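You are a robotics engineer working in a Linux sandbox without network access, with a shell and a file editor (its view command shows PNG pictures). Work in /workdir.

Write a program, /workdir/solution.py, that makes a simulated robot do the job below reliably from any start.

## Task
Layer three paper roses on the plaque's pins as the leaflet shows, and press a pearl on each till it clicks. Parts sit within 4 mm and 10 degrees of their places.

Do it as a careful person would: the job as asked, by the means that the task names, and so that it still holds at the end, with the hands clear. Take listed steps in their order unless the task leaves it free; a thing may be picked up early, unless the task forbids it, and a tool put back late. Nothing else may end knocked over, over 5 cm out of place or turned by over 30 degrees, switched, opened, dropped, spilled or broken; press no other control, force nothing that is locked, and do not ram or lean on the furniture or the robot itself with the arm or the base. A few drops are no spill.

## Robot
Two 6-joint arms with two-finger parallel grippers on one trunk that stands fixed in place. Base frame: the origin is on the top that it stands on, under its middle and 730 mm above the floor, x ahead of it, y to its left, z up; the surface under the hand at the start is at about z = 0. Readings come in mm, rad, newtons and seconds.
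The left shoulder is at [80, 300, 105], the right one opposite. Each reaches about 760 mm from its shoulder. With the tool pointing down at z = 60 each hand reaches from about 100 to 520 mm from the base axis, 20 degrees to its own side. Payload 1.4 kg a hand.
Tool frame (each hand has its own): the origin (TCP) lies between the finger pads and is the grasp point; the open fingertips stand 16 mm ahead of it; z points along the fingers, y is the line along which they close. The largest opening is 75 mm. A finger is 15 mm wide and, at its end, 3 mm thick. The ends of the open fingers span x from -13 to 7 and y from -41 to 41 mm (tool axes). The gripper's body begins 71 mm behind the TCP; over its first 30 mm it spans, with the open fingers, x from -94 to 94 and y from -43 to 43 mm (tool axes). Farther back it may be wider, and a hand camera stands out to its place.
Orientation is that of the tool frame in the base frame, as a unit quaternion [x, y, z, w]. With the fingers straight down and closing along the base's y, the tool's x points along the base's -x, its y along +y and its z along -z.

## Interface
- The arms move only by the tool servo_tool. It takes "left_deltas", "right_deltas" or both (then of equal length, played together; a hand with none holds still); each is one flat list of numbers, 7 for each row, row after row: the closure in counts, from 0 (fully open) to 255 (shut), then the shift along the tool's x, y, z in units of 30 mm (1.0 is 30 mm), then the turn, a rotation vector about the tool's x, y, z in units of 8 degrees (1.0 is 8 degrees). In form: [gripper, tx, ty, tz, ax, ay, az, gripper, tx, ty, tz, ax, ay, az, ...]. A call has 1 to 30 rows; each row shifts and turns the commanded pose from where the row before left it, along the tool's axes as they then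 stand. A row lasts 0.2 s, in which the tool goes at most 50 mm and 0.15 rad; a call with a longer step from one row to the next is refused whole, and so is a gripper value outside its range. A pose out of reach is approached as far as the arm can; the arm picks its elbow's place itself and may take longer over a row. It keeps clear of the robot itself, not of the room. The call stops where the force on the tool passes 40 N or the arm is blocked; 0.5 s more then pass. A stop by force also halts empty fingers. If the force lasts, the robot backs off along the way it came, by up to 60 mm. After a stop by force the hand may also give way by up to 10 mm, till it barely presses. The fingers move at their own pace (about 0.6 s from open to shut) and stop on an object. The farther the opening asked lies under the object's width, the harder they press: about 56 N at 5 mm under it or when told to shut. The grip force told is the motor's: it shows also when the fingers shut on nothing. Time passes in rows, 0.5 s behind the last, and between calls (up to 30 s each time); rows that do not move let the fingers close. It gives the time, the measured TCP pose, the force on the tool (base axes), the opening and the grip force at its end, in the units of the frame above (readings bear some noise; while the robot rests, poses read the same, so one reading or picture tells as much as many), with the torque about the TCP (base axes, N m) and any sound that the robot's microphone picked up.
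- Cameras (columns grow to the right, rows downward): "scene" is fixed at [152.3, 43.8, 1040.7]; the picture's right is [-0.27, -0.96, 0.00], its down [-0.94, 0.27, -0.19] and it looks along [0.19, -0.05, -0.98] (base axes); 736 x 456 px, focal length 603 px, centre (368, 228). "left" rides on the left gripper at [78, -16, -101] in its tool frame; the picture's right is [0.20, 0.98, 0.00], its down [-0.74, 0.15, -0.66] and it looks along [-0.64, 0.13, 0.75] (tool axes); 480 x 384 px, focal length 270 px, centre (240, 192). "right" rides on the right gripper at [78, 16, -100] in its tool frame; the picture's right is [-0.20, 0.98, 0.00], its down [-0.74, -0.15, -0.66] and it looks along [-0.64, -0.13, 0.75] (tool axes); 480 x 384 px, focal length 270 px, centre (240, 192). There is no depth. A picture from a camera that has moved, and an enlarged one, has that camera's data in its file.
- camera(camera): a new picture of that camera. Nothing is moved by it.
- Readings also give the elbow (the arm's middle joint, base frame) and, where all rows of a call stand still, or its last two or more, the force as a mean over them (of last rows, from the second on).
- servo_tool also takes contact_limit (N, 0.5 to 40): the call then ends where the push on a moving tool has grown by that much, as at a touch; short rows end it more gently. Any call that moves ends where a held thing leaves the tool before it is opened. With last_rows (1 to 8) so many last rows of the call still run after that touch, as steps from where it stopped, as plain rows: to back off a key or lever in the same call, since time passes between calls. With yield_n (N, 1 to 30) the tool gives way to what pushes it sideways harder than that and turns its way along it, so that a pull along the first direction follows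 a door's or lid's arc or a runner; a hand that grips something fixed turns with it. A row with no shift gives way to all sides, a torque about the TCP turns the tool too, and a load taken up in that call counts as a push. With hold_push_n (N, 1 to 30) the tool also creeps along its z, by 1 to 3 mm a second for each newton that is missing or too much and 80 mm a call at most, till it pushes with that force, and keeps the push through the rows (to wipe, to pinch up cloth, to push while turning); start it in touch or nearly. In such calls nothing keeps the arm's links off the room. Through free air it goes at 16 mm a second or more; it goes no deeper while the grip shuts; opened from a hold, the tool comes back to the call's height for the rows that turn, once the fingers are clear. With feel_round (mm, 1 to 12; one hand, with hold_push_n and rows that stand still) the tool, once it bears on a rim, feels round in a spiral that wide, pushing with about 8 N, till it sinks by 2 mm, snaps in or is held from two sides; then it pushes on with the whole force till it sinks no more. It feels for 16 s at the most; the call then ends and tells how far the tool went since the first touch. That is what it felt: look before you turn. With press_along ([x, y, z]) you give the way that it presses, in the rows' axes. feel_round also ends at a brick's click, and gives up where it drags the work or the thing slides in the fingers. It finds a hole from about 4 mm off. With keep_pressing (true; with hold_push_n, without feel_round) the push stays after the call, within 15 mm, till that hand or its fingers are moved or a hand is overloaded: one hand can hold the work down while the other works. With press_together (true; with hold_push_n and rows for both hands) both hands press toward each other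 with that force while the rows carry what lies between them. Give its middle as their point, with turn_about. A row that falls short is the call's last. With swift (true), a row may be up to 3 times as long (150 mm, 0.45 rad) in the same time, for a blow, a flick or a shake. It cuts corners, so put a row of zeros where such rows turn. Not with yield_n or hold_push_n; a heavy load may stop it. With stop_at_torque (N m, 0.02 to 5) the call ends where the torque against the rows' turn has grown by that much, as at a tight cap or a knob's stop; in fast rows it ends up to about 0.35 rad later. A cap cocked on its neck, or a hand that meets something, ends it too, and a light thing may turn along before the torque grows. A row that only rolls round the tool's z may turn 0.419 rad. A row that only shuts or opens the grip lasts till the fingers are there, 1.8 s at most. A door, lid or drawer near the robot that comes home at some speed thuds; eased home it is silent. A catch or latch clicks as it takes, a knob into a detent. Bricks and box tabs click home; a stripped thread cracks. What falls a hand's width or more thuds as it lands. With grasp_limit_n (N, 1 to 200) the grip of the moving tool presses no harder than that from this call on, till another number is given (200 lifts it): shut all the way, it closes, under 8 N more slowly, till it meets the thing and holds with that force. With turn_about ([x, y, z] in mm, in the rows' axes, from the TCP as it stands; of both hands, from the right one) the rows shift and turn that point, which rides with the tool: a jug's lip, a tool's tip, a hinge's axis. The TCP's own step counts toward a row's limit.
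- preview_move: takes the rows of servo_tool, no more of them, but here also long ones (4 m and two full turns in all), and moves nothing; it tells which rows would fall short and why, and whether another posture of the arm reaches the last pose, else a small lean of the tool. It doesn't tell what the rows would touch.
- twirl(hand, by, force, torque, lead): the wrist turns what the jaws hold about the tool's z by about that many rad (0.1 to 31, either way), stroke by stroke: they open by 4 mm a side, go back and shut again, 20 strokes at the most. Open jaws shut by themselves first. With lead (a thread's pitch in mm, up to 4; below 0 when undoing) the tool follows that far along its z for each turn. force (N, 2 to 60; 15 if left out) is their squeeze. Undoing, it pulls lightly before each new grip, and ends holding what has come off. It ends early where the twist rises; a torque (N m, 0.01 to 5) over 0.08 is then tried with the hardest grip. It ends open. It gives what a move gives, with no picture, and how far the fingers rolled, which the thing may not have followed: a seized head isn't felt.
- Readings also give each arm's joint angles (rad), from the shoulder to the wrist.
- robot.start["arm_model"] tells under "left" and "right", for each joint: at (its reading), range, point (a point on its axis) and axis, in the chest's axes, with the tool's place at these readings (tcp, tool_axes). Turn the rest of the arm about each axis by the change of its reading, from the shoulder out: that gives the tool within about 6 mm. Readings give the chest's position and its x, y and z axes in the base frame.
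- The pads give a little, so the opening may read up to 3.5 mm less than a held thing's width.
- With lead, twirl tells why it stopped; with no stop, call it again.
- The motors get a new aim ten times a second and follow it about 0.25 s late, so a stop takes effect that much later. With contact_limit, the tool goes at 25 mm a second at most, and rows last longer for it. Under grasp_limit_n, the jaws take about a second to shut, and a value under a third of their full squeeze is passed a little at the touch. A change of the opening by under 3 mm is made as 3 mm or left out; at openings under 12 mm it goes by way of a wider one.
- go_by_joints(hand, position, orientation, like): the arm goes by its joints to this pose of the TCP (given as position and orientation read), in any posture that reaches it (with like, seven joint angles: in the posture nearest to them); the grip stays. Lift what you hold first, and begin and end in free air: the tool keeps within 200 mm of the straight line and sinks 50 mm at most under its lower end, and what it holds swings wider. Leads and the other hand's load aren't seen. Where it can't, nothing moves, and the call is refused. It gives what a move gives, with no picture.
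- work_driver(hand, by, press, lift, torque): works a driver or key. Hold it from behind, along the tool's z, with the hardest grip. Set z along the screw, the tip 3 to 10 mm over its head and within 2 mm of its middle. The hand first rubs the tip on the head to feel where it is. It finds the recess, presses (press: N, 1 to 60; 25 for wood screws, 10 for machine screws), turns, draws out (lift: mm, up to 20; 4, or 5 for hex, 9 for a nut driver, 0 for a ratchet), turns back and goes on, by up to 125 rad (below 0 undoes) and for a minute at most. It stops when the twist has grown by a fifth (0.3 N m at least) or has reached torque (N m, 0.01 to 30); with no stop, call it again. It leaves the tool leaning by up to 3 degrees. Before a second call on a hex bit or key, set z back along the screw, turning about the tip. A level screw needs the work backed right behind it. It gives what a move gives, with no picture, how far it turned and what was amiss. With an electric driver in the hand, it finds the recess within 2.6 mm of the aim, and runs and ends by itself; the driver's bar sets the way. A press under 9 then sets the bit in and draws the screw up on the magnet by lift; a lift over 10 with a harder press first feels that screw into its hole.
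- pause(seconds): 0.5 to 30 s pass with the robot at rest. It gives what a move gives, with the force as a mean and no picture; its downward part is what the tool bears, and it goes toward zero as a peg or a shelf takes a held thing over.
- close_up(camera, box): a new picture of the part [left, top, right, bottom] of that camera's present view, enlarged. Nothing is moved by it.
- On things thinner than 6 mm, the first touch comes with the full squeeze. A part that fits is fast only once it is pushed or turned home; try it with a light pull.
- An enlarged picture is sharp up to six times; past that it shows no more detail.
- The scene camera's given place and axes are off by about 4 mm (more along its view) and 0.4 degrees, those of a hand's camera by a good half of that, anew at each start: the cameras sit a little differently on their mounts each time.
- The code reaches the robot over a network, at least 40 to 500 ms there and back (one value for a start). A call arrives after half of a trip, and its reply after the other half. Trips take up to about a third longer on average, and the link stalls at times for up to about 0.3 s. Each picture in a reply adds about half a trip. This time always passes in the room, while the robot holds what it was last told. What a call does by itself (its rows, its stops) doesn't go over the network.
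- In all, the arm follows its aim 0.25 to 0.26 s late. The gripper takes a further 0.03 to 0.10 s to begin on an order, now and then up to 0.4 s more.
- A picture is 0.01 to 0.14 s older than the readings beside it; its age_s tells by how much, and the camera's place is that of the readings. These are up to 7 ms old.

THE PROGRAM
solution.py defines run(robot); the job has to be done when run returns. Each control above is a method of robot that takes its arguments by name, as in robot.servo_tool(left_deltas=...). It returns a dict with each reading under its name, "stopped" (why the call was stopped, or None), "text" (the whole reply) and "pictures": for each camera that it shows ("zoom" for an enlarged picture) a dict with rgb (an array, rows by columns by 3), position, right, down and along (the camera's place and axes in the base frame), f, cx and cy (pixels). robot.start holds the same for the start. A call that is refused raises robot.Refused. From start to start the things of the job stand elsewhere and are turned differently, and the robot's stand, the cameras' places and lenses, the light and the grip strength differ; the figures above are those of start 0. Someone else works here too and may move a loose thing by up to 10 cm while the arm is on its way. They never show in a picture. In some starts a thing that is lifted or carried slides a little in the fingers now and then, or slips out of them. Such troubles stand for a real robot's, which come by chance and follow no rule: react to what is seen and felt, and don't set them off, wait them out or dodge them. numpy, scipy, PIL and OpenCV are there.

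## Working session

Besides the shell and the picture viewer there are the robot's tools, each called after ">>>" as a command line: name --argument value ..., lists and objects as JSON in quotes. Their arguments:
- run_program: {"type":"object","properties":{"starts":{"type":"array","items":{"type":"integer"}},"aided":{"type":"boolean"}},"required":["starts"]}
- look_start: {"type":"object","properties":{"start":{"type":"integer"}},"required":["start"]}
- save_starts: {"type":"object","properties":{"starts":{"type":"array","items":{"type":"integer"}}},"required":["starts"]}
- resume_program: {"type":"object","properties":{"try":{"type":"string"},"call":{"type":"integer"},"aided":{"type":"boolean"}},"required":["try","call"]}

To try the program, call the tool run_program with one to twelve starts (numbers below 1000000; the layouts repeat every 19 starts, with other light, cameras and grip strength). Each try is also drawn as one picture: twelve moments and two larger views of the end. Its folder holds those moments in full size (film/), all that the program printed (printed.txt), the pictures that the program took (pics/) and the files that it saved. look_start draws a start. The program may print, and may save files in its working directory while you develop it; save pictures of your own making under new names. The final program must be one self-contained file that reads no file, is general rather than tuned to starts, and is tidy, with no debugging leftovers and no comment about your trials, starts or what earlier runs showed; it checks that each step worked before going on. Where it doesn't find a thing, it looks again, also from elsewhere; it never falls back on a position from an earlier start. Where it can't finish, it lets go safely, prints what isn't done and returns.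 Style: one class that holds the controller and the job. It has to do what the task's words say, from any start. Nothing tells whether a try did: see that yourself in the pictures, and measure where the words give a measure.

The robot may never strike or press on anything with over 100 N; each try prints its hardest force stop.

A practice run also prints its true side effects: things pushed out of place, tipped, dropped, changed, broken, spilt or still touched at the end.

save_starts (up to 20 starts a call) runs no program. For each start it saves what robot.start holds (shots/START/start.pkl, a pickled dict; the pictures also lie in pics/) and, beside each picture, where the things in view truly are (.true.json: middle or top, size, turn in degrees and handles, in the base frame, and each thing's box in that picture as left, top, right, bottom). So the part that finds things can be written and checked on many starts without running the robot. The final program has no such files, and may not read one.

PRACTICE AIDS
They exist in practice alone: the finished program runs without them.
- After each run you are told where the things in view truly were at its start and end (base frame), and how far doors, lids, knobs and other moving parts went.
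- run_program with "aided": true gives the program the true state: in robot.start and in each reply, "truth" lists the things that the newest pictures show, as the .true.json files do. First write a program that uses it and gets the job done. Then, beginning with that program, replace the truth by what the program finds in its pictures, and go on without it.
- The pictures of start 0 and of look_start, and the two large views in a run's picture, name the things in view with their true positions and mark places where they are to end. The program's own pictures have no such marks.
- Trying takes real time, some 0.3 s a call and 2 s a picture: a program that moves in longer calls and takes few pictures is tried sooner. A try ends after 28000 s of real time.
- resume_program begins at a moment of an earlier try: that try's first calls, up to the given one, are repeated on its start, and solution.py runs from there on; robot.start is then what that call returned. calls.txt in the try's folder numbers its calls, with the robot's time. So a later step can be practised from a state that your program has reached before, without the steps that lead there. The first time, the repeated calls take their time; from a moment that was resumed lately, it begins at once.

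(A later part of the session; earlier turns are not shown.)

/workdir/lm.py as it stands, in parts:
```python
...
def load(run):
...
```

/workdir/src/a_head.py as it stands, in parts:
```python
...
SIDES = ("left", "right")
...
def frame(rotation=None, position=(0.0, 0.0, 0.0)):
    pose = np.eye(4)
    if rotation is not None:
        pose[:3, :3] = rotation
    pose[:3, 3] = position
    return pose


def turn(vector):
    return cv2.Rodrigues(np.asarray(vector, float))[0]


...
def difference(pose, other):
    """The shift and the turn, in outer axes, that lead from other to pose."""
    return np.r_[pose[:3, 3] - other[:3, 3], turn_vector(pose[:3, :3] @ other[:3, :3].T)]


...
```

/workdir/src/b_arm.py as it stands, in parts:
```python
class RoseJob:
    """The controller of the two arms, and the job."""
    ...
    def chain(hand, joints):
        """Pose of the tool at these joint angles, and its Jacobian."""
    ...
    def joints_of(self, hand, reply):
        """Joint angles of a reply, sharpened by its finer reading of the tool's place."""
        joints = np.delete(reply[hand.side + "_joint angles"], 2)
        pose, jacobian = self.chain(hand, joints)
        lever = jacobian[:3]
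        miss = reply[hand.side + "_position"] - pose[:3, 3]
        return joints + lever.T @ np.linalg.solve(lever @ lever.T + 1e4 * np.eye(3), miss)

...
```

```bash
cd /workdir; cat src/h_job.py src/z_tail.py; cat dev.py; cat devsol.py; cat build.sh; cat lm.py; cat ed.py; cat rp.py
```

```text
    # ---------------------------------------------------------------- the job

    def locate_plaque(self, views=()):
        """Find the plaque in these views, and else look the mat over for it."""
        views = list(views)
        for offset in ((-50, 0), (-50, 160), (-50, -160), (-130, 80), (-130, -80), (70, 80), (70, -80), (-50, 0)):
            guess = self.find_plaque(views)
            if guess is not None:
                self.plaque = guess
                views.append(self.look_at(guess[:2])[1])
                self.sees_plaque = self.track_plaque(views[-1])
                if self.sees_plaque:
                    return
            views.append(self.look_at(self.mat + offset, 150)[1])
        raise RuntimeError("the plaque is not in view")

    def free(self, hand):
        """Get a hand under control and empty after a step that failed."""
        plan = hand.load
        if plan:
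            self.last_seen[plan.part.kind, plan.part.colour] = self.tool(hand)[:3, 3]
            self.note(self.robot.pause(seconds=0.8))
            if self.has_clicked or hand.opening < plan.width - 5:
                hand.load = None
                self.set_grip(hand, plan.width + 8, 4)
        if hand.adrift:
            self.regain(hand)
        if hand.load:
            self.put_down(plan)

    def recover(self):
        for hand in self.hands.values():
            self.free(hand)
        if not self.sees_plaque:
            self.locate_plaque()

    def choose(self, kind, index, search):
        """The handiest part for a step of a rose, searched for if none is known; None if none is found."""
        colour = dict(leaf="green", pearl="white").get(kind, ROSES[index])
        server = self.nearest_hand(self.pin(index))

        def candidates():
            return [part for part in self.parts if (part.kind, part.colour) == (kind, colour)]

        def effort(part):
            misses = sum(np.linalg.norm(miss[:2, 3] - part.centre[:2]) < 20 for hand in self.hands.values() for miss in hand.misses)
            return self.distance(server, part.centre) - 150 * (part.axis[2] == 1) + 200 * misses

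        self.search(candidates, self.last_seen.get((kind, colour), self.pin(index)), *search)
        return min(candidates(), key=effort, default=None)

    def bring(self, plan):
        """Carry out a plan: leave the part on its pin, or set it down upright for the next plan."""
        if not self.approach(plan):
            return
        if plan.end is None:
            self.grip_upright(plan)
            self.last_seen[plan.part.kind, plan.part.colour], self.may_be_on_pin = self.pin(plan.index), True
            self.thread(plan)
            self.let_go(plan.hand, WIDTHS[plan.part.kind] + 8)
        else:
            self.grip(plan)
            self.put_down(plan)

    def add(self, kind, index):
        """Put a part on a pin, and press it home if it is a pearl; where a try fails, try in other ways."""
        self.has_clicked = self.may_be_on_pin = False
        trouble, searches = "it can't be taken", list(SEARCHES)
        for attempt in range(24):
            try:
                self.recover()
                if self.has_clicked or (self.may_be_on_pin and self.is_on_pin(kind, index)):
                    if kind == "pearl" and not self.has_clicked:
                        self.press(index)
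                    self.heights[index] += 1
                    return
                if not searches:
                    break
                part = self.choose(kind, index, searches[0])
                self.may_be_on_pin = part is None
                if part is None:
                    trouble, searches = "it is nowhere to be seen", searches[1:]
                else:
                    self.bring(self.plan(part, index, attempt))
            except (RuntimeError, self.robot.Refused) as error:
                trouble = error
                for hand in self.hands.values():
                    hand.misses += [] if hand.parked else [hand.goal]
                self.trouble(error)  # DEV
        raise LookupError(trouble)

    def build(self):
        """Go through the leaflet's steps; a rose for which one fails gets no further parts."""
        self.locate_plaque([view for hand in self.hands.values() for view in self.calibrate(hand)])
        self.search(lambda: len(self.parts) >= len(STEPS) * len(ROSES), self.mat + (0, MAT_HALF[1]), *SEARCHES[0])
        for step, kind in enumerate(STEPS):
            for index, colour in enumerate(ROSES):
                try:
                    if self.heights[index] == step:
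                        self.add(kind, index)
                except LookupError as error:
                    print(f"Giving up the {NAMES[kind]} of the {colour} rose: {error}.")

    def withdraw(self, hand):
        """Set down what a hand still holds, and take it clear of the work."""
        try:
            self.free(hand)
            self.park(hand)
        except (RuntimeError, self.robot.Refused) as error:
            print(f"The {hand.side} hand lets go where it is: {error}.")
            self.robot.servo_tool(**{hand.side + "_deltas": [0] * 7 * 4})

    def run(self):
        try:
            self.build()
        except (RuntimeError, self.robot.Refused) as error:
            print(f"Giving up: {error}.")
        for hand in sorted(self.hands.values(), key=lambda hand: hand.parked):
            self.withdraw(hand)
        for colour, count in zip(ROSES, self.heights):
            missing = ", ".join(NAMES[kind] for kind in STEPS[count:])
            print(f"Not done on the {colour} rose: {missing}." if missing else f"The {colour} rose is done.")


def run(robot):
    RoseJob(robot).run()
import sys,pickle,time,traceback; sys.path.insert(0,'/workdir')
from core import *
np.set_printoptions(precision=2,suppress=True,linewidth=220)
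def pack(r):
    r=dict(r); r['pictures']={k:dict(v,rgb=None,jpg=cv2.imencode('.jpg',np.asarray(v['rgb'])[...,::-1],[cv2.IMWRITE_JPEG_QUALITY,97,cv2.IMWRITE_JPEG_SAMPLING_FACTOR,cv2.IMWRITE_JPEG_SAMPLING_FACTOR_444])[1].tobytes()) for k,v in (r.get('pictures') or {}).items()}; return r
def unjpg(b): return np.ascontiguousarray(cv2.imdecode(np.frombuffer(b,np.uint8),1)[...,::-1])
class Spy:
    def __init__(s,robot): s.r=robot; s.start=robot.start; s.Refused=robot.Refused; s.log=[('start',{},robot.start)]; s.out=open('out.txt','w',buffering=1); s.clock=0; s.tag=None; s.budget=400; s.f=open('log.stream','wb'); s.done=0
    def __getattr__(s,n):
        def f(**k):
            if len(s.log)>s.budget: raise KeyboardInterrupt('budget')
            s.save()
            try: r=getattr(s.r,n)(**k)
            except s.Refused as e: s.p('   !! refused',n,e); raise
            s.log.append((n,dict(k,tag=s.tag),pack(r))); s.clock=r.get('clock',s.clock)
            extra=[l for l in r['text'].split('\n') if not l.startswith(('clock','left_','right_','chest','left joints allow','right joints allow'))]
            if n not in('camera','close_up') and (r['stopped'] or extra): s.p('   !!',n,r['stopped'],extra)
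            return r
        return f
    def p(s,*a): print(f'[{len(s.log)-1:3d} {s.clock:5.0f}]',*[round(float(x),2) if isinstance(x,(float,np.floating)) else x for x in a],file=s.out)
    def save(s):
        while s.done<len(s.log): pickle.dump(s.log[s.done],s.f); s.log[s.done]=None; s.done+=1
        s.f.flush()
rad=np.radians
def bearing(H,p): return np.arctan2(p[1]-H.points[0,1],p[0]-H.points[0,0])
def held(R,tip,off=(0,0,TIP)): return frame(R,np.asarray(tip,float)-R@off)
def desc(p): return f"{p.kind} {p.colour} {p.centre.round(1)} tilt {np.degrees(np.arccos(p.axis[2])):.0f} az {np.degrees(np.arctan2(p.axis[1],p.axis[0])):.0f} n{len(p.sightings)} q{np.round(getattr(p,'quality',0),2)}"
def pdesc(J,pl):
    R=pl.pose[:3,:3]; return f"{pl.hand.side} head {np.degrees(np.arctan2(-R[0,1],R[1,1])):.0f} (bear {np.degrees(J.bearing(pl.hand,pl.part.centre)):.0f} r {J.distance(pl.hand,pl.part.centre):.0f}) lean {np.degrees(pl.lean):.0f} end {None if pl.end is None else round(np.degrees(pl.end))} crowd {J.crowding(pl.pose[None],pl.part)[0]:.1f}"

class Dev(RoseJob):
    def stash(s,v,**k):
        s.robot.log[-1][1]['view']={**{a:b for a,b in vars(v).items() if a not in('free','maps','on_grid','rgb','slopes')},'grid':len(getattr(v,'on_grid',())),'mat':s.mat,'plaque':s.plaque,'heights':list(s.heights),**k}; v.call=len(s.robot.log)-1
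    def look(s,h):
        v=super().look(h); s.stash(v,tool=s.tool(h),mount=h.mount,opening=h.opening); return v
    def enlarge(s,h,v,p,r):
        z=super().enlarge(h,v,p,r); s.stash(z,point=p,tool=s.tool(h),mount=h.mount,opening=h.opening,why=sys._getframe(1).f_code.co_name,load=h.load and h.load.part.kind); return z
    def name_blob(s,close,kinds,colour,centre):
        old=list(s.parts); super().name_blob(close,kinds,colour,centre); new=[p for p in s.parts if not any(p is q for q in old)]
        s.robot.p('   unnamed',kinds,colour,centre.round()) if not new else s.robot.p('   found',desc(new[0]),'REPLACES' if len(old)==len(s.parts) else '')
    def trouble(s,e): s.robot.p('TROUBLE',repr(e),[f.name for f in traceback.extract_tb(e.__traceback__)][2:])
    def add(s,kind,index):
        s.robot.p('=====',kind,index); s.robot.tag=(kind,index); return super().add(kind,index)
    def plan(s,*a):
        t=time.process_time(); pl=super().plan(*a); s.robot.p('plan',desc(pl.part),'|',pdesc(s,pl),f'{time.process_time()-t:.1f}s'); return pl
    def inspect(s,h,p):
        r=super().inspect(h,p); s.robot.p('  inspect',r,desc(p)); return r
    def grip(s,pl):
        super().grip(pl)
    def set_grip(s,h,o,rows=1,**k):
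        a=s.tool(h); super().set_grip(h,o,rows,**k)
        if k: s.robot.p('  grip opening',h.opening,'tipz',carry(a,(0,0,TIP))[2],'moved',s.tool(h)[:3,3]-a[:3,3])
    def put_down(s,pl):
        s.robot.p('  put_down'); super().put_down(pl); s.robot.p('  put at',s.last_seen[pl.part.kind,pl.part.colour])
    def centre_on(s,pl,base,middle):
        n=len(s.robot.log); r=super().centre_on(pl,base,middle); s.robot.p('  centred',len(s.robot.log)-n,'calls; aim',np.array(middle),'at',carry(inverse(s.tool(pl.hand)),r),'moved',(r-base)[:2],'clarity',pl.clarity); return r
    def held_info(s,pl,before,rise,push):
        s.robot.p('  hold',pl.base,'rise',rise,'push',push,'clarity',pl.clarity)
    def slide(s,pl,v):
        try: return super().slide(pl,v)
        finally: s.robot.p('  check',getattr(pl,'slid',None),'base-pin',carry(s.tool(pl.hand),pl.base)-s.pin(pl.index),'axis',np.degrees((s.tool(pl.hand)[:3,:3]@pl.axis)[:2]),'open',pl.hand.opening)
    def line_up(s,h,point,index,offset,gap,tol):
        n=len(s.robot.log); super().line_up(h,point,index,offset,gap,tol); s.robot.p('  lined',len(s.robot.log)-n,'calls',carry(s.tool(h),point)-s.pin(index),'plaque',s.plaque*[1,1,57.3])
    def sink(s,h,point,height):
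        n=len(s.robot.log); super().sink(h,point,height); s.robot.p('  sunk',len(s.robot.log)-n,'calls',carry(s.tool(h),point)[2]-height,'r',s.distance(h,s.tool(h)[:3,3]))
    def bear_down(s,h,most,thru):
        a=s.tool(h)[:3,3]; super().bear_down(h,most,thru); s.robot.p('  bore',most,s.tool(h)[:3,3]-a,'clicked',s.has_clicked)
    def track_plaque(s,v):
        a=s.plaque; r=super().track_plaque(v)
        if not r or np.linalg.norm((s.plaque-a)*[1,1,100])>1: s.robot.p('   plaque',r,(s.plaque-a)*[1,1,57.3],v.plaque_fit)
        return r
    def is_on_pin(s,*a):
        r=super().is_on_pin(*a); s.robot.p('  seated',r,getattr(s,'seat_info','')); return r
def getview(log,i):
    v=Record(**log[i][1]['view']); v.rgb=list(log[i][2]['pictures'].values())[0]['rgb']; h=Record(side=v.side,mount=v.mount,opening=v.opening); v.free=RoseJob.free_of_gripper(h,v)
    J=RoseJob(None); J.mat,J.plaque,J.heights=v.mat,v.plaque,v.heights; return J,v
import sys,os; sys.path.insert(0,'/workdir')
from dev import *
class Flipper(Dev):
    def add(J,kind,index):
        if (kind,index)==('leaf',0): flips(J.robot,J)
        if kind=='pearl': raise KeyboardInterrupt('enough')
        return super().add(kind,index)
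def flips(S,J):
    for n,kind in enumerate(('small','medium','large','leaf')*2):
      try:
        J.recover(); S.tag=('flip',kind)
        c=[p for p in J.parts if p.kind==kind and p.axis[2]==1 and not hasattr(p,'done')]
        p=min(c,key=lambda p:J.distance(J.nearest_hand(p.centre),p.centre)); H=J.nearest_hand(p.centre)
        opts=[(J.crowding(J.grasp(p,h,rad(-36))[None],p)[0]+J.strain(H,J.grasp(p,h,rad(-36))),h) for h in rad(np.arange(0,360,10))]
        pl=Record(part=p,hand=H,pose=J.grasp(p,min(opts)[1],rad(-36)),lean=rad(-36),end=0,index=1)
        if min(opts)[0]>10 or not J.approach(pl): continue
        J.grip(pl)
        spots=np.mgrid[-40:81:20,-300:301:20].reshape(2,-1).T+J.mat; spots=spots[(J.distance(H,spots)>340)&(J.distance(H,spots)<440)]
        sp=spots[J.gaps(np.c_[spots,9+0*spots[:,0]],None).argmax()]; b=J.bearing(H,sp)
        J.travel(H,pose_with(attitude(b,0),np.r_[sp,150]))
        J.pass_through(H,[J.reach_leaning(H,pose_with(attitude(b,rad(l)),np.r_[sp,z])) for l,z in((45,160),(85,165),(100,165))],30)
        H.load=None; J.set_grip(H,75,4)
        J.pass_through(H,[J.reach_leaning(H,pose_with(attitude(b,rad(l)),np.r_[sp,z])) for l,z in((85,170),(45,160),(0,120))],30)
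        n0=set(map(id,J.parts)); J.observe(H,J.look(H)); new=[q for q in J.parts if id(q) not in n0]
        S.p('DROPPED',kind,'at',sp,[desc(q) for q in new])
        for q in new[:1]: q.done=1
      except (RuntimeError,S.Refused,ValueError,TypeError) as e: J.trouble(e)
def run(robot):
    S=Spy(robot); S.budget=1500; n=int(os.getcwd().split('start')[-1])
    J=(Flipper if 900<=n<1000 else Dev)(S)
    try: J.run()
    except BaseException as e: S.p('END',traceback.format_exc())
    S.p('done',J.heights,'cpu',time.process_time()); S.save()
cd /workdir; cat src/[a-y]_*.py > core.py
cat src/[a-z]_*.py | python -c "
import sys,re
out=[]
for l in sys.stdin.read().split('\n'):
    m=re.match(r'( *).*# DEV: (.*)',l)
    if m: out.append(m.group(1)+m.group(2))
    elif not l.endswith('# DEV'): out.append(l)
open('final.py','w').write('\n'.join(out))"
import sys,pickle,numpy as np,cv2,glob,os
def tile(ims,cols,w,out='tmp/a.png'):
    ims=[cv2.resize(i,(w,int(w*.8)),interpolation=cv2.INTER_AREA if i.shape[1]>w else cv2.INTER_CUBIC) for i in ims]
    while len(ims)%cols: ims.append(0*ims[0])
    cv2.imwrite(out,np.vstack([np.hstack(ims[k:k+cols]) for k in range(0,len(ims),cols)])[...,::-1])
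class Pic(dict):
    def __getitem__(s,k):
        if k=='rgb' and 'jpg' in s: return np.ascontiguousarray(cv2.imdecode(np.frombuffer(s['jpg'],np.uint8),1)[...,::-1])
        return dict.__getitem__(s,k)
def load(run):
    d=sorted(glob.glob(f'/workdir/runs/{run}*'),key=len)[0]
    if os.path.exists(d+'/log.pkl'): return pickle.load(open(d+'/log.pkl','rb'))
    log=[]; f=open(d+'/log.stream','rb')
    while 1:
        try: e=pickle.load(f)
        except Exception: break
        e[2]['pictures']={k:Pic(v) for k,v in e[2]['pictures'].items()}; log.append(e)
    return log
def lab(im,t): im=np.ascontiguousarray((255*(im/255)**.8).astype('u1')); cv2.putText(im,str(t),(4,18),0,.6,(255,255,0),2); return im
def pic(log,i): return list(log[int(i)][2]['pictures'].values())[0]['rgb']
if __name__=='__main__':
    log=load(sys.argv[1])
    tile([lab(pic(log,i),i) for i in sys.argv[4:]],int(sys.argv[2]),int(sys.argv[3]))
def sub(f,a,b,n=1):
    s=open('/workdir/src/'+f).read(); assert s.count(a)==n,(f,a,s.count(a)); open('/workdir/src/'+f,'w').write(s.replace(a,b))
def method(f,name,text):
    import re
    s=open('/workdir/src/'+f).read()
    m=re.search(r'(    @staticmethod\n)?    def '+name+r'\(.*?(?=\n\n    (?:def |@static|# ----)|\n*\Z)',s,re.S); assert m,name
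    open('/workdir/src/'+f,'w').write(s[:m.start()]+text.strip('\n')+s[m.end():])
from dev import *
from lm import *
class Replay:
    class Refused(Exception): pass
    def __init__(s,log): s.log=log; s.i=0; s.start=log[0][2]; s.tag=None
    def __getattr__(s,n):
        def f(**k):
            s.i+=1
            assert s.log[s.i][0]==n,(s.i,n,s.log[s.i][0])
            return s.log[s.i][2]
        return f
```

```bash
cd /workdir; ls runs | tail -30; awk -F'[][ ]+' '{n=$2+0} n>=960 && n<=1260' runs/024_start903/out.txt | cut -c1-220 | head -120
```

```text
019_start18
019_start6
019_start901
019_start903
020_start16
020_start18
021_start13
022_start10
022_start12
022_start13
022_start14
022_start16
022_start18
022_start25
022_start32
022_start6
022_start8
022_start901
022_start903
023_start1
023_start2
024_start16
024_start18
024_start25
024_start6
024_start901
024_start903
024_start907
024_start910
025_start1
[980  1592]   seated False (-6.25, np.float64(3.487312925414848))
[980  1592] ===== medium 1
[980  1592] plan medium yellow [ 240.2 -248.8   16. ] tilt 0 az 0 n1 q[0.92 0.99 0.12 0.  ] | right head 20 (bear 18 r 188) lean 0 end None crowd 0.0 0.3s
[984  1598]   inspect True medium yellow [ 240.2 -248.8   16. ] tilt 0 az 0 n2 q[1.   0.98 0.05 0.  ]
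[1009  1624]   centred 20 calls; aim [ 0.5   0.44 20.  ] at [ 0.94 -0.77 20.48] moved [0.13 0.12] clarity 3.04
[1010  1628]   grip opening 35.3 tipz 13.31 moved [ 0.45 -0.53 -0.41]
[1012  1628]   hold [ 1.04  1.86 19.77] rise 0.39 push 2.51 clarity 2.72
[1015  1633]   check [-0.07 -0.06] base-pin [-2.29  4.12 11.96] axis [-0.92 -0.46] open 35.3
[1045  1657]   lined 28 calls [-0.49  3.07  6.31] plaque [ 341.17 -100.46    0.71]
[1053  1665]   sunk 8 calls -1.57 r 368.94
[1055  1665]   check [-1.67  3.22] base-pin [-2.1   1.8  -6.57] axis [-5.6  11.52] open 35.0
[1058  1668]   check [-1.33  2.87] base-pin [-3.15  2.75  4.8 ] axis [0.3  0.79] open 35.0
[1058  1668] TROUBLE RuntimeError('it has slid in the fingers') ['thread']
[1059  1670]   put_down
[1068  1682]    found medium yellow [ 341.2 -274.7   16. ] tilt 0 az -180 n1 q[1.   1.   0.09 0.  ] 
[1068  1682]   put at [ 340.97 -274.26   16.64]
[1071  1686]   seated False (-6.25, np.float64(3.316590356717676))
[1071  1686] plan medium yellow [ 341.2 -274.7   16. ] tilt 0 az -180 n1 q[1.   1.   0.09 0.  ] | right head 10 (bear 7 r 281) lean 0 end None crowd 0.0 0.2s
[1075  1693]   inspect True medium yellow [ 341.1 -274.8   16. ] tilt 0 az -0 n2 q[1.   0.99 0.08 0.  ]
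[1097  1714]   centred 20 calls; aim [ 0.5   1.15 20.  ] at [-0.62 -2.12 21.59] moved [0.31 0.16] clarity 2.78
[1098  1718]   grip opening 35.0 tipz 14.39 moved [ 0.42  0.41 -0.23]
[1100  1718]   hold [-0.39  1.2  20.61] rise 0.85 push 3.78 clarity 2.91
[1103  1722]   check [-0.01 -0.04] base-pin [-3.98  4.87  8.53] axis [-0.09  0.2 ] open 35.0
[1133  1746]   lined 28 calls [-0.09  3.98  6.97] plaque [ 341.12 -100.52    0.76]
[1140  1753]   sunk 7 calls 2.83 r 368.93
[1142  1753]   check [0.12 0.01] base-pin [-1.46  3.83 -1.6 ] axis [-7.24 12.73] open 35.0
[1145  1757]   check [0.09 0.01] base-pin [-3.51  4.58  4.71] axis [0.23 0.61] open 35.0
[1175  1781]   lined 28 calls [-0.32  3.75  5.18] plaque [ 341.18 -100.53    0.72]
[1182  1787]   sunk 7 calls 3.04 r 368.96
[1184  1787]   check [0.07 0.04] base-pin [-1.85  3.12 -1.51] axis [-5.19 11.02] open 35.0
[1184  1787] TROUBLE RuntimeError("it doesn't go on its pin") ['thread']
[1185  1789]   put_down
[1193  1800]    found medium yellow [ 339.6 -268.4   16. ] tilt 0 az 180 n1 q[1.   0.99 0.12 0.  ] 
[1193  1800]   put at [ 339.83 -272.67   17.27]
[1196  1804]   seated False (-6.25, np.float64(3.3673003962959362))
[1196  1804] plan medium yellow [ 339.6 -268.4   16. ] tilt 0 az 180 n1 q[1.   0.99 0.12 0.  ] | right head 10 (bear 8 r 281) lean 0 end None crowd 0.0 0.2s
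[1200  1810]   inspect True medium yellow [ 339.6 -268.3   16. ] tilt 0 az -0 n2 q[1.   0.99 0.12 0.  ]
[1225  1835]   centred 20 calls; aim [ 0.5   1.17 20.  ] at [ 1.17 -0.79 23.1 ] moved [-0.04  0.48] clarity 2.73
[1226  1839]   grip opening 34.6 tipz 15.78 moved [ 0.21 -0.55 -0.06]
[1228  1839]   hold [ 1.41  2.57 22.6 ] rise 0.0 push 3.03 clarity 2.67
[1231  1843]   check [-0.09 -0.08] base-pin [-2.18  4.49  7.1 ] axis [-0.4  -0.08] open 34.6
```

```bash
cd /workdir; awk -F'[][ ]+' '{n=$2+0} n>=940 && n<=1090' runs/022_start16/out.txt | cut -c1-220 | head -70; cat t80.py
```

```text
[941  1429]   hold [ 2.78 -1.3  22.11] rise 0.64 push -0.42 clarity 2.85
[944  1434]   check [ 0.04 -0.05] base-pin [ 0.62 -3.54  8.42] axis [-0.33 -0.06] open 24.2
[974  1461]   lined 28 calls [ 2.59 -2.72  3.49] plaque [340.21  10.42   0.11]
[981  1468]   sunk 7 calls 3.8 r 434.22
[983  1468]   check [ 0.02 -0.07] base-pin [ 3.04 -2.64 -1.64] axis [ 0.47 -1.92] open 24.2
[986  1471]   check [ 0.02 -0.11] base-pin [-0.76  1.48  4.56] axis [ 0.87 -0.9 ] open 24.2
[1016  1498]   lined 28 calls [ 2.97 -3.27  4.57] plaque [339.88  10.17   0.09]
[1024  1507]   sunk 8 calls 3.15 r 433.88
[1026  1507]   check [ 0.04 -0.09] base-pin [ 2.7  -2.56 -2.12] axis [ 1.39 -1.09] open 24.2
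[1026  1507] TROUBLE RuntimeError("it doesn't go on its pin") ['thread']
[1027  1509]   put_down
[1036  1521]    found small yellow [338.  170.2  16. ] tilt 0 az 0 n1 q[1.   0.99 0.   0.  ] 
[1036  1521]   put at [339.63 170.16  16.  ]
[1039  1526]   seated False (-5.25, np.float64(4.128880335351033))
[1039  1526] plan small yellow [338.  170.2  16. ] tilt 0 az 0 n1 q[1.   0.99 0.   0.  ] | left head -30 (bear -27 r 312) lean 4 end None crowd 0.0 0.5s
[1043  1534]   inspect True small yellow [338.  170.2  16. ] tilt 0 az 0 n2 q[1.   0.99 0.   0.  ]
[1051  1542]   centred 5 calls; aim -1.25 at [ 0.38 -0.9  19.1 ] moved [ 0.11 -0.23] clarity 2.94
[1052  1546]   grip opening 24.2
[1054  1546]   hold [ 0.05 -1.17 18.75] rise 0.42 push -0.15 clarity 2.68
[1057  1550]   check [ 0.01 -0.04] base-pin [ 1.92 -0.51  8.17] axis [-0.27 -0.38] open 24.2
[1087  1578]   lined 28 calls [ 1.41 -1.66  3.7 ] plaque [339.86  10.2    0.09]
from rp import *
def jp(hand,joints):
    rotation, shift = np.eye(3), np.zeros(3); P=[]
    for axis, point, angle in zip(hand.axes, hand.points, joints - hand.zero):
        p=rotation @ point + shift; P.append(p); rotation = rotation @ turn(axis * angle); shift = p - rotation @ point
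    return np.array(P)
if __name__=='__main__':
  log=load(sys.argv[1]); side=sys.argv[2]
  class Rb: start=log[0][2]
  J=RoseJob(Rb); H=J.hands[side]
  for i in range(int(sys.argv[3]),int(sys.argv[4])):
    n,k,r=log[i]
    if n!='servo_tool': continue
    q=J.joints_of(H,r); T=J.chain(H,q)[0]; P=jp(H,q)
    print(i,'q',q.round(3).tolist(),'tip',carry(T,(0,0,16)).round(1),'F',r[side+'_contact_force'],'w',P[3].round(),P[4].round(),P[5].round(),'low',J.lowest(T).round(1))
```

```bash
cd /workdir; cat > t82.py <<'E'
from rp import *
log=load(sys.argv[1]); side=sys.argv[2]
class Rb: start=log[0][2]
J=RoseJob(Rb); H=J.hands[side]
aim=H.aim.copy(); cmd=J.chain(H,aim)[0]
np.set_printoptions(precision=4,suppress=True,linewidth=220)
for i in range(1,int(sys.argv[4])):
    n,k,r=log[i]
    if n=='go_by_joints' and k['hand']==side:
        cmd=frame(Rotation.from_quat(k['orientation']).as_matrix(),k['position'])
    if n=='servo_tool' and side+'_deltas' in k:
        for row in np.reshape(k[side+'_deltas'],(-1,7)):
            cmd=cmd@frame(turn(row[4:]*np.radians(8)),row[1:4]*30)
            for _ in range(4):
                T,Jc=J.chain(H,aim); aim=aim+np.linalg.lstsq(Jc,difference(cmd,T),rcond=None)[0]
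            rows=locals().get('rows',[])+[aim.copy()]
        if i>=int(sys.argv[3]):
            q=J.joints_of(H,r); print(i,len(k[side+'_deltas'])//7,'q',q,'aim-q',rows[-2]-q,'slack',aim-q,'F',r[side+'_contact_force'])
E
python t82.py 024_start903 right 1096 1140; echo; python t82.py 022_start16 left 940 980
```

```text
1098 8 q [0.2016 0.284  1.8949 1.0209 1.6722 0.0159] aim-q [-0.0135  0.0062 -0.0088  0.0009  0.0091 -0.0027] slack [-0.0135  0.0062 -0.0088  0.0009  0.0091 -0.0027] F [-1.3, -1.9, 0.1]
1101 18 q [0.6818 0.5875 1.2435 1.3829 1.7261 0.138 ] aim-q [-0.0103  0.0288  0.0103 -0.0199  0.0217  0.0046] slack [-0.0167  0.0093 -0.0092 -0.0032  0.0069 -0.0071] F [-4.8, -3.6, -2.5]
1104 4 q [0.6898 0.6015 1.2435 1.3819 1.7587 0.1381] aim-q [-0.0105  0.0228 -0.0071 -0.0189  0.021  -0.0037] slack [-0.0105  0.003  -0.0071 -0.0017  0.0061 -0.0037] F [-2.8, -2.6, -2.0]
1105 4 q [0.6961 0.601  1.2441 1.3814 1.7699 0.138 ] aim-q [-0.01    0.0067 -0.0098  0.0005  0.0231 -0.0031] slack [-0.01    0.0067 -0.0098  0.0005  0.0081 -0.0031] F [-3.1, -3.3, -2.1]
1107 4 q [0.7048 0.6006 1.2445 1.3741 1.78   0.138 ] aim-q [-0.0109  0.0056 -0.0087 -0.0164  0.0229 -0.003 ] slack [-0.0109  0.0056 -0.0087  0.0031  0.0079 -0.003 ] F [-0.1, -2.4, -0.8]
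1109 4 q [0.7115 0.6004 1.2439 1.3766 1.7962 0.138 ] aim-q [-0.0098  0.0046 -0.0067  0.0174  0.0232 -0.0033] slack [-0.0098  0.0046 -0.0067  0.0003  0.0082 -0.0033] F [-1.4, -2.8, -1.4]
1111 4 q [0.7169 0.6    1.2443 1.3863 1.812  0.138 ] aim-q [-0.0081  0.0045 -0.0071  0.0097  0.0209 -0.0039] slack [-0.0081  0.0045 -0.0071 -0.0075  0.0058 -0.0039] F [-3.1, -4.9, -1.5]
1113 4 q [0.7236 0.5991 1.2458 1.3787 1.8202 0.138 ] aim-q [-0.0097  0.0056 -0.0089 -0.0168  0.0224 -0.0041] slack [-0.0097  0.0056 -0.0089 -0.0006  0.0073 -0.0041] F [-0.9, -1.9, -0.7]
1115 4 q [0.7319 0.5996 1.2459 1.3784 1.8365 0.1379] aim-q [-0.0104  0.0313 -0.0075 -0.0005  0.0215 -0.0045] slack [-0.0104  0.0119 -0.0075 -0.0005  0.0065 -0.0045] F [-0.5, -0.8, 0.6]
1117 4 q [0.7372 0.6073 1.2456 1.3804 1.8539 0.136 ] aim-q [-0.0081  0.0281 -0.0064  0.0138  0.0207 -0.0026] slack [-0.0081  0.008  -0.0064 -0.0024  0.0056 -0.0026] F [-1.9, -3.2, -1.4]
1119 4 q [0.7463 0.6057 1.2459 1.3811 1.8624 0.1359] aim-q [-0.0118  0.0063 -0.0067  0.0143  0.0219 -0.0026] slack [-0.0118  0.0063 -0.0067 -0.0017  0.0068 -0.0026] F [-2.1, -3.5, -0.7]
1121 4 q [0.7521 0.6163 1.2453 1.3851 1.88   0.136 ] aim-q [-0.0084  0.0235 -0.0081  0.0137  0.0233 -0.0026] slack [-0.0084  0.0033 -0.0081 -0.0022  0.0082 -0.0026] F [-3.9, -5.5, -2.7]
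1123 4 q [0.7564 0.6164 1.245  1.3847 1.8903 0.136 ] aim-q [-0.0071  0.0061 -0.0085 -0.0007  0.024  -0.0035] slack [-0.0071  0.0061 -0.0085 -0.0007  0.0089 -0.0035] F [-4.4, -6.0, -2.0]
1125 4 q [0.7644 0.6159 1.246  1.3861 1.9038 0.136 ] aim-q [-0.0092  0.0058 -0.0083  0.0137  0.0208 -0.0027] slack [-0.0092  0.0058 -0.0083 -0.0021  0.0057 -0.0027] F [1.2, -1.0, 0.5]
1127 4 q [0.772  0.615  1.2466 1.3838 1.9153 0.1359] aim-q [-0.0103  0.0055 -0.0084 -0.0003  0.0242 -0.003 ] slack [-0.0103  0.0055 -0.0084 -0.0003  0.0091 -0.003 ] F [0.5, -1.1, 0.7]
1129 4 q [0.7794 0.6201 1.2483 1.3842 1.9302 0.1359] aim-q [-0.0099  0.0275 -0.0089  0.0161  0.0253 -0.0041] slack [-0.0099  0.0077 -0.0089  0.0004  0.0102 -0.0041] F [0.5, -1.1, 0.3]
1131 4 q [0.7883 0.6196 1.2476 1.386  1.9464 0.1359] aim-q [-0.0117  0.0061 -0.0085  0.0186  0.0238 -0.0035] slack [-0.0117  0.0061 -0.0085  0.0007  0.0087 -0.0035] F [2.3, 0.1, 0.1]
1133 4 q [0.7968 0.6203 1.248  1.3877 1.9675 0.1359] aim-q [-0.0111  0.0328 -0.0066  0.0173  0.021  -0.0033] slack [-0.0111  0.0129 -0.0066  0.0011  0.0059 -0.0033] F [-1.8, -3.2, 0.0]
1134 2 q [0.7978 0.6336 1.2474 1.3877 1.9672 0.136 ] aim-q [-0.0121  0.0237 -0.0061  0.0012  0.0062 -0.0034] slack [-0.0121  0.0237 -0.0061  0.0012  0.0062 -0.0034] F [-3.9, -4.8, 0.1]
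1135 2 q [0.7974 0.6474 1.2457 1.3891 1.9674 0.1359] aim-q [-0.0116  0.0189 -0.0044 -0.0003  0.006  -0.0033] slack [-0.0116  0.0189 -0.0044 -0.0003  0.006  -0.0033] F [-4.2, -5.8, 0.0]
1136 2 q [0.7976 0.6477 1.246  1.3882 1.9672 0.1359] aim-q [-0.0119  0.0277 -0.0046  0.0006  0.0062 -0.0034] slack [-0.0119  0.0277 -0.0046  0.0006  0.0062 -0.0034] F [-5.7, -6.0, 0.1]
1137 2 q [0.7969 0.6484 1.2458 1.3885 1.9675 0.1359] aim-q [-0.0111  0.0359 -0.0045  0.0003  0.0059 -0.0033] slack [-0.0111  0.0359 -0.0045  0.0003  0.0059 -0.0033] F [-6.2, -6.1, 0.8]
1138 2 q [0.7986 0.6528 1.2424 1.3925 1.9703 0.1359] aim-q [-0.0129  0.0382 -0.001  -0.0037  0.0031 -0.0034] slack [-0.0129  0.0382 -0.001  -0.0037  0.0031 -0.0034] F [-6.0, -6.7, 2.7]
1139 2 q [0.7985 0.6534 1.2415 1.3933 1.9701 0.136 ] aim-q [-0.0128  0.042  -0.0002 -0.0044  0.0033 -0.0034] slack [-0.0128  0.042  -0.0002 -0.0044  0.0033 -0.0034] F [-5.8, -6.8, 2.5]

942 18 q [ 0.7949  0.8335  0.7956  1.5009  1.5934 -0.0241] aim-q [ 0.0085  0.0045  0.0144 -0.0031 -0.0126 -0.0171] slack [-0.0011 -0.0157  0.0357 -0.0189  0.0005 -0.0037] F [-4.8, 5.7, -2.8]
945 4 q [ 0.7958  0.842   0.775   1.5188  1.6021 -0.024 ] aim-q [-0.0007  0.0147  0.0254  0.0017  0.0122  0.0013] slack [-0.0007 -0.0052  0.0254 -0.014  -0.0005  0.0013] F [-8.5, 8.8, -3.9]
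946 4 q [ 0.7947  0.8487  0.7699  1.5259  1.6037 -0.0239] aim-q [0.0013 0.0188 0.0148 0.0061 0.0134 0.0005] slack [ 0.0013 -0.0016  0.0148 -0.0094  0.0005  0.0005] F [-9.9, 9.9, -4.8]
948 4 q [ 0.795   0.8503  0.7697  1.5244  1.6044 -0.0241] aim-q [-0.0003  0.0241  0.0078  0.0095  0.0123  0.001 ] slack [-0.0003  0.0029  0.0078 -0.0043 -0.0009  0.001 ] F [-7.6, 7.3, -3.3]
950 4 q [ 0.7953  0.8626  0.7659  1.5264  1.6043 -0.0241] aim-q [-0.0003  0.019   0.0044  0.0075  0.0141  0.0018] slack [-0.0003 -0.0057  0.0044 -0.0036 -0.0009  0.0018] F [-7.7, 8.1, -5.0]
952 4 q [ 0.796   0.8633  0.7486  1.529   1.609  -0.024 ] aim-q [-0.0012 -0.0046  0.0207  0.0049  0.0109  0.0014] slack [-0.0012 -0.0046  0.0207 -0.0045 -0.0059  0.0014] F [-8.5, 8.4, -4.0]
954 4 q [ 0.7944  0.8633  0.7501  1.5277  1.6058 -0.024 ] aim-q [ 0.0009  0.0258  0.0036  0.0062 -0.0154  0.0009] slack [ 0.0009  0.0038  0.0036  0.0062 -0.0022  0.0009] F [-1.1, 2.2, -1.5]
956 4 q [ 0.7965  0.8629  0.7513  1.5269  1.6068 -0.024 ] aim-q [-0.0022  0.029   0.0018  0.007  -0.0036  0.0007] slack [-0.0022  0.0057  0.0018  0.007  -0.0036  0.0007] F [0.3, 0.7, 0.8]
958 4 q [ 0.7958  0.8631  0.7515  1.527   1.6061 -0.024 ] aim-q [ 0.      0.0305  0.0045  0.0069 -0.0023  0.0013] slack [ 0.      0.0058  0.0045  0.0069 -0.0023  0.0013] F [-0.7, -0.2, -0.3]
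960 4 q [ 0.7957  0.8724  0.7493  1.5299  1.6071 -0.024 ] aim-q [-0.0003  0.0237  0.0069  0.004  -0.0035  0.0013] slack [-0.0003 -0.0023  0.0069  0.004  -0.0035  0.0013] F [-3.2, 3.0, -1.9]
962 4 q [ 0.7955  0.8722  0.7491  1.5297  1.6072 -0.024 ] aim-q [-0.0005  0.0003  0.0051  0.0042 -0.0035  0.0016] slack [-0.0005  0.0003  0.0051  0.0042 -0.0035  0.0016] F [-3.4, 3.6, -1.6]
964 4 q [ 0.7959  0.8706  0.7523  1.5276  1.606  -0.024 ] aim-q [-0.0007  0.0023  0.0011  0.0062 -0.0024  0.0018] slack [-0.0007  0.0023  0.0011  0.0062 -0.0024  0.0018] F [2.3, -2.6, 2.2]
966 4 q [ 0.796   0.8706  0.7524  1.5278  1.606  -0.024 ] aim-q [-0.0003  0.0001  0.0052  0.0061 -0.0026  0.0018] slack [-0.0003  0.0001  0.0052  0.0051 -0.0026  0.0018] F [0.5, -0.8, 1.2]
968 4 q [ 0.796   0.8706  0.7524  1.5278  1.606  -0.024 ] aim-q [-0.0001  0.001   0.0038  0.0061 -0.0025  0.0018] slack [-0.0001  0.001   0.0038  0.0058 -0.0025  0.0018] F [1.0, -1.4, 0.7]
970 4 q [ 0.7964  0.8723  0.7497  1.5311  1.6069 -0.024 ] aim-q [-0.0004 -0.0017  0.0083  0.0028 -0.0034  0.0018] slack [-0.0004 -0.0017  0.0083  0.0016 -0.0034  0.0018] F [-3.0, 2.5, -1.3]
972 4 q [ 0.7952  0.8735  0.7471  1.5325  1.6065 -0.0239] aim-q [ 0.0009 -0.0015  0.0086  0.0014 -0.0028  0.0015] slack [ 0.0009 -0.0015  0.0086  0.0014 -0.0028  0.0015] F [-6.8, 7.1, -3.0]
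974 4 q [ 0.7954  0.8721  0.7498  1.5295  1.6063 -0.0241] aim-q [-0.0003  0.0021  0.0018  0.0044 -0.0025  0.0016] slack [-0.0003  0.0021  0.0018  0.0044 -0.0025  0.0016] F [-0.6, 0.2, 0.4]
975 2 q [ 0.7939  0.885   0.7453  1.5324  1.606  -0.024 ] aim-q [ 0.0011  0.0177  0.0063  0.0015 -0.0023  0.0016] slack [ 0.0011  0.0177  0.0063  0.0015 -0.0023  0.0016] F [-6.3, 6.2, -0.3]
976 2 q [ 0.7939  0.8829  0.7499  1.529   1.606  -0.024 ] aim-q [ 0.0011  0.0273  0.0017  0.0049 -0.0023  0.0016] slack [ 0.0011  0.0273  0.0017  0.0049 -0.0023  0.0016] F [1.0, -2.8, 5.5]
977 2 q [ 0.7943  0.8848  0.7469  1.5309  1.6059 -0.024 ] aim-q [ 0.0007  0.0328  0.0047  0.0029 -0.0022  0.0015] slack [ 0.0007  0.0328  0.0047  0.0029 -0.0022  0.0015] F [-5.2, 4.3, 2.0]
978 2 q [ 0.7944  0.8878  0.7422  1.5343  1.6069 -0.024 ] aim-q [ 0.0007  0.0373  0.0094 -0.0005 -0.0031  0.0015] slack [ 0.0007  0.0373  0.0094 -0.0005 -0.0031  0.0015] F [-10.5, 9.9, 0.2]
979 2 q [ 0.7948  0.8904  0.7405  1.5345  1.6067 -0.0239] aim-q [ 0.0003  0.0422  0.0111 -0.0006 -0.003   0.0015] slack [ 0.0003  0.0422  0.0111 -0.0006 -0.003   0.0015] F [-8.8, 9.0, 1.9]
```

```bash
cd /workdir; python t82.py 024_start903 right 1 1100 > tmp/o.txt; python - <<'E'
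import re,numpy as np
L=open('/workdir/tmp/o.txt').read().split('\n')
rows=[]
for l in L:
    m=re.match(r'(\d+) (\d+) q \[(.*?)\] aim-q \[(.*?)\] slack \[(.*?)\]',l)
    if m: rows.append((int(m[1]),np.array(m[3].split(),float),np.array(m[5].split(),float)))
for k in range(0,len(rows),12):
    print(rows[k][0],np.median([r[2] for r in rows[k:k+12]],0).round(4),np.median([r[1] for r in rows[k:k+12]],0).round(2))
E
grep -n '!!\|TROUBLE' runs/024_start903/out.txt | cut -c1-250 | head -40
```

```text
14 [ 0.0004 -0.004  -0.0012  0.0012  0.0018 -0.003 ] [0.61 0.17 1.6  1.46 1.57 0.06]
59 [-0.0003  0.0062 -0.003  -0.0032 -0.0012 -0.003 ] [0.16 0.51 1.8  0.87 0.98 1.83]
84 [-0.0026  0.0088 -0.0036 -0.0025  0.0038 -0.004 ] [0.37 0.44 1.85 1.43 1.57 0.07]
100 [-0.0024  0.0146  0.0058 -0.0206  0.0077  0.0013] [0.13 0.57 1.81 1.47 1.54 0.1 ]
119 [-0.0026 -0.0014 -0.0043  0.0016  0.001  -0.0018] [0.04 0.22 1.86 1.14 1.58 0.08]
135 [-0.0045 -0.0076 -0.0049 -0.002   0.0043 -0.0026] [ 0.48  0.58  1.65  0.75  2.18 -1.77]
149 [-0.0018  0.0009 -0.0052 -0.0132 -0.0036  0.0008] [ 0.35  0.62  1.62  1.45  1.97 -0.53]
192 [-0.0035 -0.0026 -0.0074  0.005   0.0024 -0.0015] [0.04 0.26 1.89 1.02 1.58 0.1 ]
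213 [-0.0026 -0.0022 -0.0052  0.0034  0.0025 -0.0014] [0.04 0.29 1.89 1.01 1.59 0.1 ]
238 [-0.0042 -0.001  -0.0154  0.0095  0.0022 -0.0026] [0.04 0.21 1.91 1.05 1.58 0.09]
260 [-0.0023  0.0038 -0.0075  0.0038  0.0003 -0.0024] [0.76 0.66 1.12 1.33 1.56 0.06]
282 [-0.0012  0.0026 -0.0095  0.0078  0.0029 -0.0021] [-0.4   0.53  1.54  1.12  1.58  0.01]
302 [-0.002   0.0018 -0.0094  0.0085  0.0018 -0.002 ] [-0.41  0.53  1.54  1.11  1.58  0.01]
324 [-0.0022  0.0087 -0.0076  0.0069  0.0012 -0.0026] [0.61 0.6  1.28 1.34 1.59 0.08]
360 [-0.0017  0.     -0.0068  0.0043  0.004  -0.0023] [1.09 0.79 1.08 1.23 1.57 0.1 ]
387 [-0.0018  0.0091 -0.01    0.0036  0.0032 -0.003 ] [0.45 0.36 1.51 1.19 1.62 0.08]
405 [-0.0025  0.0001 -0.0102  0.0057  0.0039 -0.0029] [-0.18  0.75  1.16  1.19  1.59  0.06]
431 [-0.0023  0.0057 -0.0082  0.0079  0.0033 -0.003 ] [0.79 0.68 1.14 1.33 1.63 0.09]
492 [-0.0049  0.0042 -0.0089  0.0009 -0.0002 -0.0037] [ 0.05 -0.35  2.54  0.35  1.59  0.07]
507 [-0.0028  0.0026 -0.0101  0.004   0.003  -0.0031] [0.04 0.26 1.93 1.   1.58 0.1 ]
528 [-0.002   0.003  -0.0086  0.0028  0.0038 -0.003 ] [0.46 0.38 1.56 1.25 1.63 0.09]
554 [-0.003   0.006  -0.007   0.0002  0.0029 -0.0033] [0.46 0.42 1.46 1.25 1.63 0.08]
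574 [-0.0054 -0.0003 -0.0003  0.0013  0.0042 -0.004 ] [ 1.28  0.84  1.14  1.07  2.27 -1.66]
598 [-0.0054  0.022   0.0006 -0.0086  0.0077 -0.0037] [ 1.29  0.89  1.2   0.99  2.31 -1.66]
610 [-0.0122  0.0083 -0.0074 -0.0001  0.0012 -0.008 ] [0.6  0.61 1.15 1.45 1.58 0.07]
798 [-0.0126  0.0165 -0.018   0.002   0.0036 -0.0039] [-0.01  0.24  1.5   1.47  1.58  0.07]
846 [-0.0068  0.0188 -0.0173  0.0019 -0.0015 -0.0028] [0.06 0.25 1.35 1.46 1.57 0.08]
889 [-0.0091  0.0136 -0.0094  0.0006  0.0026 -0.004 ] [0.19 0.31 1.5  1.44 1.58 0.07]
929 [-0.01    0.0106 -0.0116 -0.0028  0.0048 -0.002 ] [-0.06  0.26  1.42  1.46  1.58  0.07]
976 [-0.0113  0.0069 -0.0082 -0.0027  0.007  -0.0032] [ 0.36 -0.06  2.28  0.97  1.59  0.05]
995 [-0.0119  0.0071 -0.0084 -0.0027  0.0076 -0.0033] [ 0.45 -0.05  2.28  0.98  1.69  0.05]
1017 [-0.0084  0.0061 -0.0076 -0.0029  0.0071 -0.0043] [0.72 0.61 1.25 1.37 1.83 0.14]
1041 [-0.0106  0.0266 -0.0067 -0.0036  0.0082 -0.0056] [0.78 0.64 1.25 1.38 1.95 0.14]
1060 [-0.0102  0.0056 -0.0108  0.0016  0.0038 -0.0021] [0.14 0.27 1.87 1.05 1.59 0.07]
1081 [-0.0085  0.0062 -0.009   0.0006  0.0064 -0.0028] [0.17 0.28 1.89 1.02 1.64 0.02]
19:[ 89   158]    !! servo_tool None ['heard: thud']
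24:[105   192] TROUBLE RuntimeError('the fingers have missed it') ['grip']
25:[107   204]    !! servo_tool None ["left hand out of reach, approached as far as the arm can: row 30 (row 30: the arm would meet the robot's body; short by 4.0 mm and 0.07 rad)"]
26:[107   204] TROUBLE RuntimeError("the arm can't get there") ['travel', 'go', 'pass_through', 'follow', 'play_aims']
29:[122   240] TROUBLE TypeError("unsupported operand type(s) for -: 'NoneType' and 'float'") ['leg', 'chain']
35:[148   296]    !! servo_tool None ['heard: thud']
42:[174   367]    !! servo_tool None ["left hand out of reach, approached as far as the arm can: row 27 (row 27: the arm would meet the robot's body; short by 5.0 mm and 0.087 rad)"]
43:[174   367] TROUBLE RuntimeError("the arm can't get there") ['travel', 'go', 'pass_through', 'follow', 'play_aims']
47:[190   404] TROUBLE TypeError("unsupported operand type(s) for -: 'NoneType' and 'float'") ['leg', 'chain']
61:[233   451] TROUBLE RuntimeError("the plaque isn't where it was") ['thread', 'look_at_plaque']
166:[611   912] TROUBLE RuntimeError('the fingers have missed it') ['grip', 'grip']
178:[644   987]    !! servo_tool stopped in row 4 (left hand): the held thing left the tool; the commanded pose is now the measured one ['stopped in row 4 (left hand): the held thing left the tool; the commanded pose is now the measured one']
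179:[644   987] TROUBLE RuntimeError('stopped in row 4 (left hand): the held thing left the tool; the commanded pose is now the measured one') ['put_down', 'put_down', 'travel', 'go', 'pass_through', 'follow', 'play_aims']
185:[667  1026] TROUBLE RuntimeError('the fingers have missed it') ['grip', 'grip']
192:[686  1063]    !! servo_tool stopped in row 4 (left hand): the held thing left the tool; the commanded pose is now the measured one ['stopped in row 4 (left hand): the held thing left the tool; the commanded pose is now the measured one']
193:[686  1063] TROUBLE RuntimeError('stopped in row 4 (left hand): the held thing left the tool; the commanded pose is now the measured one') ['put_down', 'put_down', 'travel', 'go', 'pass_through', 'follow', 'play_aims']
200:[712  1106] TROUBLE RuntimeError('the fingers have missed it') ['grip', 'grip']
207:[731  1140]    !! servo_tool stopped in row 4 (left hand): the held thing left the tool; the commanded pose is now the measured one ['stopped in row 4 (left hand): the held thing left the tool; the commanded pose is now the measured one']
208:[731  1140] TROUBLE RuntimeError('stopped in row 4 (left hand): the held thing left the tool; the commanded pose is now the measured one') ['put_down', 'put_down', 'travel', 'go', 'pass_through', 'follow', 'play_aims']
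215:[755  1183]    !! servo_tool stopped in row 4 (left hand): the held thing left the tool; the commanded pose is now the measured one ['stopped in row 4 (left hand): the held thing left the tool; the commanded pose is now the measured one']
216:[755  1183] TROUBLE RuntimeError('stopped in row 4 (left hand): the held thing left the tool; the commanded pose is now the measured one') ['put_down', 'put_down', 'travel', 'go', 'pass_through', 'follow', 'play_aims']
251:[1058  1668] TROUBLE RuntimeError('it has slid in the fingers') ['thread']
269:[1184  1787] TROUBLE RuntimeError("it doesn't go on its pin") ['thread']
287:[1312  1908] TROUBLE RuntimeError("it doesn't go on its pin") ['thread']
299:[1381  1989] TROUBLE RuntimeError('the fingers have missed it') ['grip_upright', 'grip', 'grip']
314:[1498  2095] TROUBLE RuntimeError("it doesn't go on its pin") ['thread']
```

```bash
cd /workdir; cat > t83.py <<'E'
from rp import *
np.set_printoptions(precision=1,suppress=True,linewidth=220)
for run in sys.argv[1:]:
  log=load(run)
  class Rb: start=log[0][2]
  J=RoseJob(Rb)
  for side in SIDES:
    H=J.hands[side]; aim=H.aim.copy(); cmd=J.chain(H,aim)[0]; out=[]
    for i in range(1,len(log)):
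        n,k,r=log[i]
        if n=='go_by_joints' and k['hand']==side:
            cmd=frame(Rotation.from_quat(k['orientation']).as_matrix(),k['position']); out.append((i,None))
        if n=='servo_tool' and side+'_deltas' in k:
            for row in np.reshape(k[side+'_deltas'],(-1,7)):
                cmd=cmd@frame(turn(row[4:]*np.radians(8)),row[1:4]*30)
                for _ in range(2):
                    T,Jc=J.chain(H,aim); aim=aim+np.linalg.lstsq(Jc,difference(cmd,T),rcond=None)[0]
            if len(k[side+'_deltas'])>7*8: out.append((i,aim-J.joints_of(H,r)))
    s=[o for o in out if o[1] is not None]
    print(run,side,'resync',[o[0] for o in out if o[1] is None],' '.join(f"{s[k][0]}:{1e3*np.median([o[1][0] for o in s[k:k+10]]):.1f}" for k in range(0,len(s),10)))
E
python t83.py 024_start16 024_start18 024_start25 024_start6 024_start901 024_start903 024_start907 024_start910 022_start8 022_start10 022_start12 022_start13 022_start14
```

```text
024_start16 left resync [] 1:0.1 48:-1.8 249:-1.7 378:-2.8 570:-0.5
024_start16 right resync [] 14:-0.6 70:0.4 212:0.7 474:-1.0 772:1.3
024_start18 left resync [] 1:-0.4 43:-0.9 129:-0.2 325:0.5 569:-2.3 754:-2.0
024_start18 right resync [] 14:2.3 66:1.2 284:-0.3 695:1.1 926:-3.5
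024_start25 left resync [] 1:-0.8 41:-1.6 70:-1.0 313:-2.4 519:-2.6 709:-3.0
024_start25 right resync [698] 14:0.9 133:-0.4 394:-0.7 692:-1.5
024_start6 left resync [] 1:-0.9 41:1.0 70:0.5 304:0.9 341:-3.0 364:1.0 424:-1.2 452:-0.3 616:-0.4 789:-0.4 913:-0.3 985:-2.0 1057:-2.4 1131:-1.2
024_start6 right resync [] 14:2.2 146:2.9 323:5.4 375:5.6 421:5.5 589:6.1
024_start901 left resync [118, 164, 465] 1:0.7 39:-0.6 68:-0.6 149:1.1 327:-0.1 452:0.3 541:-3.2 703:-3.6
024_start901 right resync [] 14:0.5 78:-0.9 210:-1.5 682:-7.9
024_start903 left resync [109, 176, 648, 690, 735, 759] 1:-0.2 43:0.7 167:3.0 488:2.7 653:-0.7 741:-0.3 816:1.7 862:0.1 898:2.3 949:4.0
024_start903 right resync [] 14:0.5 56:-1.3 98:-4.2 153:-3.0 250:-2.6 445:-3.4 783:-13.9 806:-12.7 850:-6.8 913:-12.3 936:-10.0 978:-14.5 1194:-15.1 1386:-13.4
024_start907 left resync [642, 681] 1:1.9 38:-0.5 109:1.7 231:2.5 447:3.0 586:3137.4 686:3139.8 786:1.6
024_start907 right resync [] 14:-0.4 69:-2.4 95:-2.6 160:-1.2 265:-1.3 603:-5.4
024_start910 left resync [526] 1:1.2 43:0.9 103:-0.4 139:-1.9 410:1.2 538:9.8 1036:2.6
024_start910 right resync [634, 697, 716, 760, 1009] 14:0.1 66:-0.0 94:2.3 196:0.1 361:1.9 616:-0.1 702:-12569.3 777:-47125.0 992:-47122.0 1100:-47124.1 1227:-47124.0 1328:-47119.5
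022_start8 left resync [] 1:0.2 39:-1.9 79:-1.1 349:-3.4 516:-3.0 661:-0.2 775:-0.9
022_start8 right resync [] 14:-0.4 78:-2.3 406:-1.6 859:-4.4
022_start10 left resync [] 1:0.1 43:-0.3 332:-1.7 842:-5.8
022_start10 right resync [] 14:1.5 56:0.9 159:0.4 339:-1.3 538:0.6 668:-0.3 782:1.9
022_start12 left resync [] 1:0.9 43:0.1 503:-1.4 936:-4.2
022_start12 right resync [] 14:0.3 55:-2.4 198:-2.7 326:-3.4 388:-2.2 502:1.4 676:2.5 770:2.5 1088:2.6
022_start13 left resync [] 1:0.0 42:-1.7 400:-0.6 849:1.4
022_start13 right resync [] 14:-1.0 54:1.9 156:1.3 335:0.4 581:0.5 738:-0.9 940:-1.8 1109:-9.5
022_start14 left resync [] 1:1.3 38:-0.9 127:0.0 410:-0.9 440:-0.8 608:0.1 670:1.1 888:0.7
022_start14 right resync [] 14:0.8 69:-2.0 208:-1.5 409:-3.9 587:-2.6 628:-1.6 970:-3.7
```

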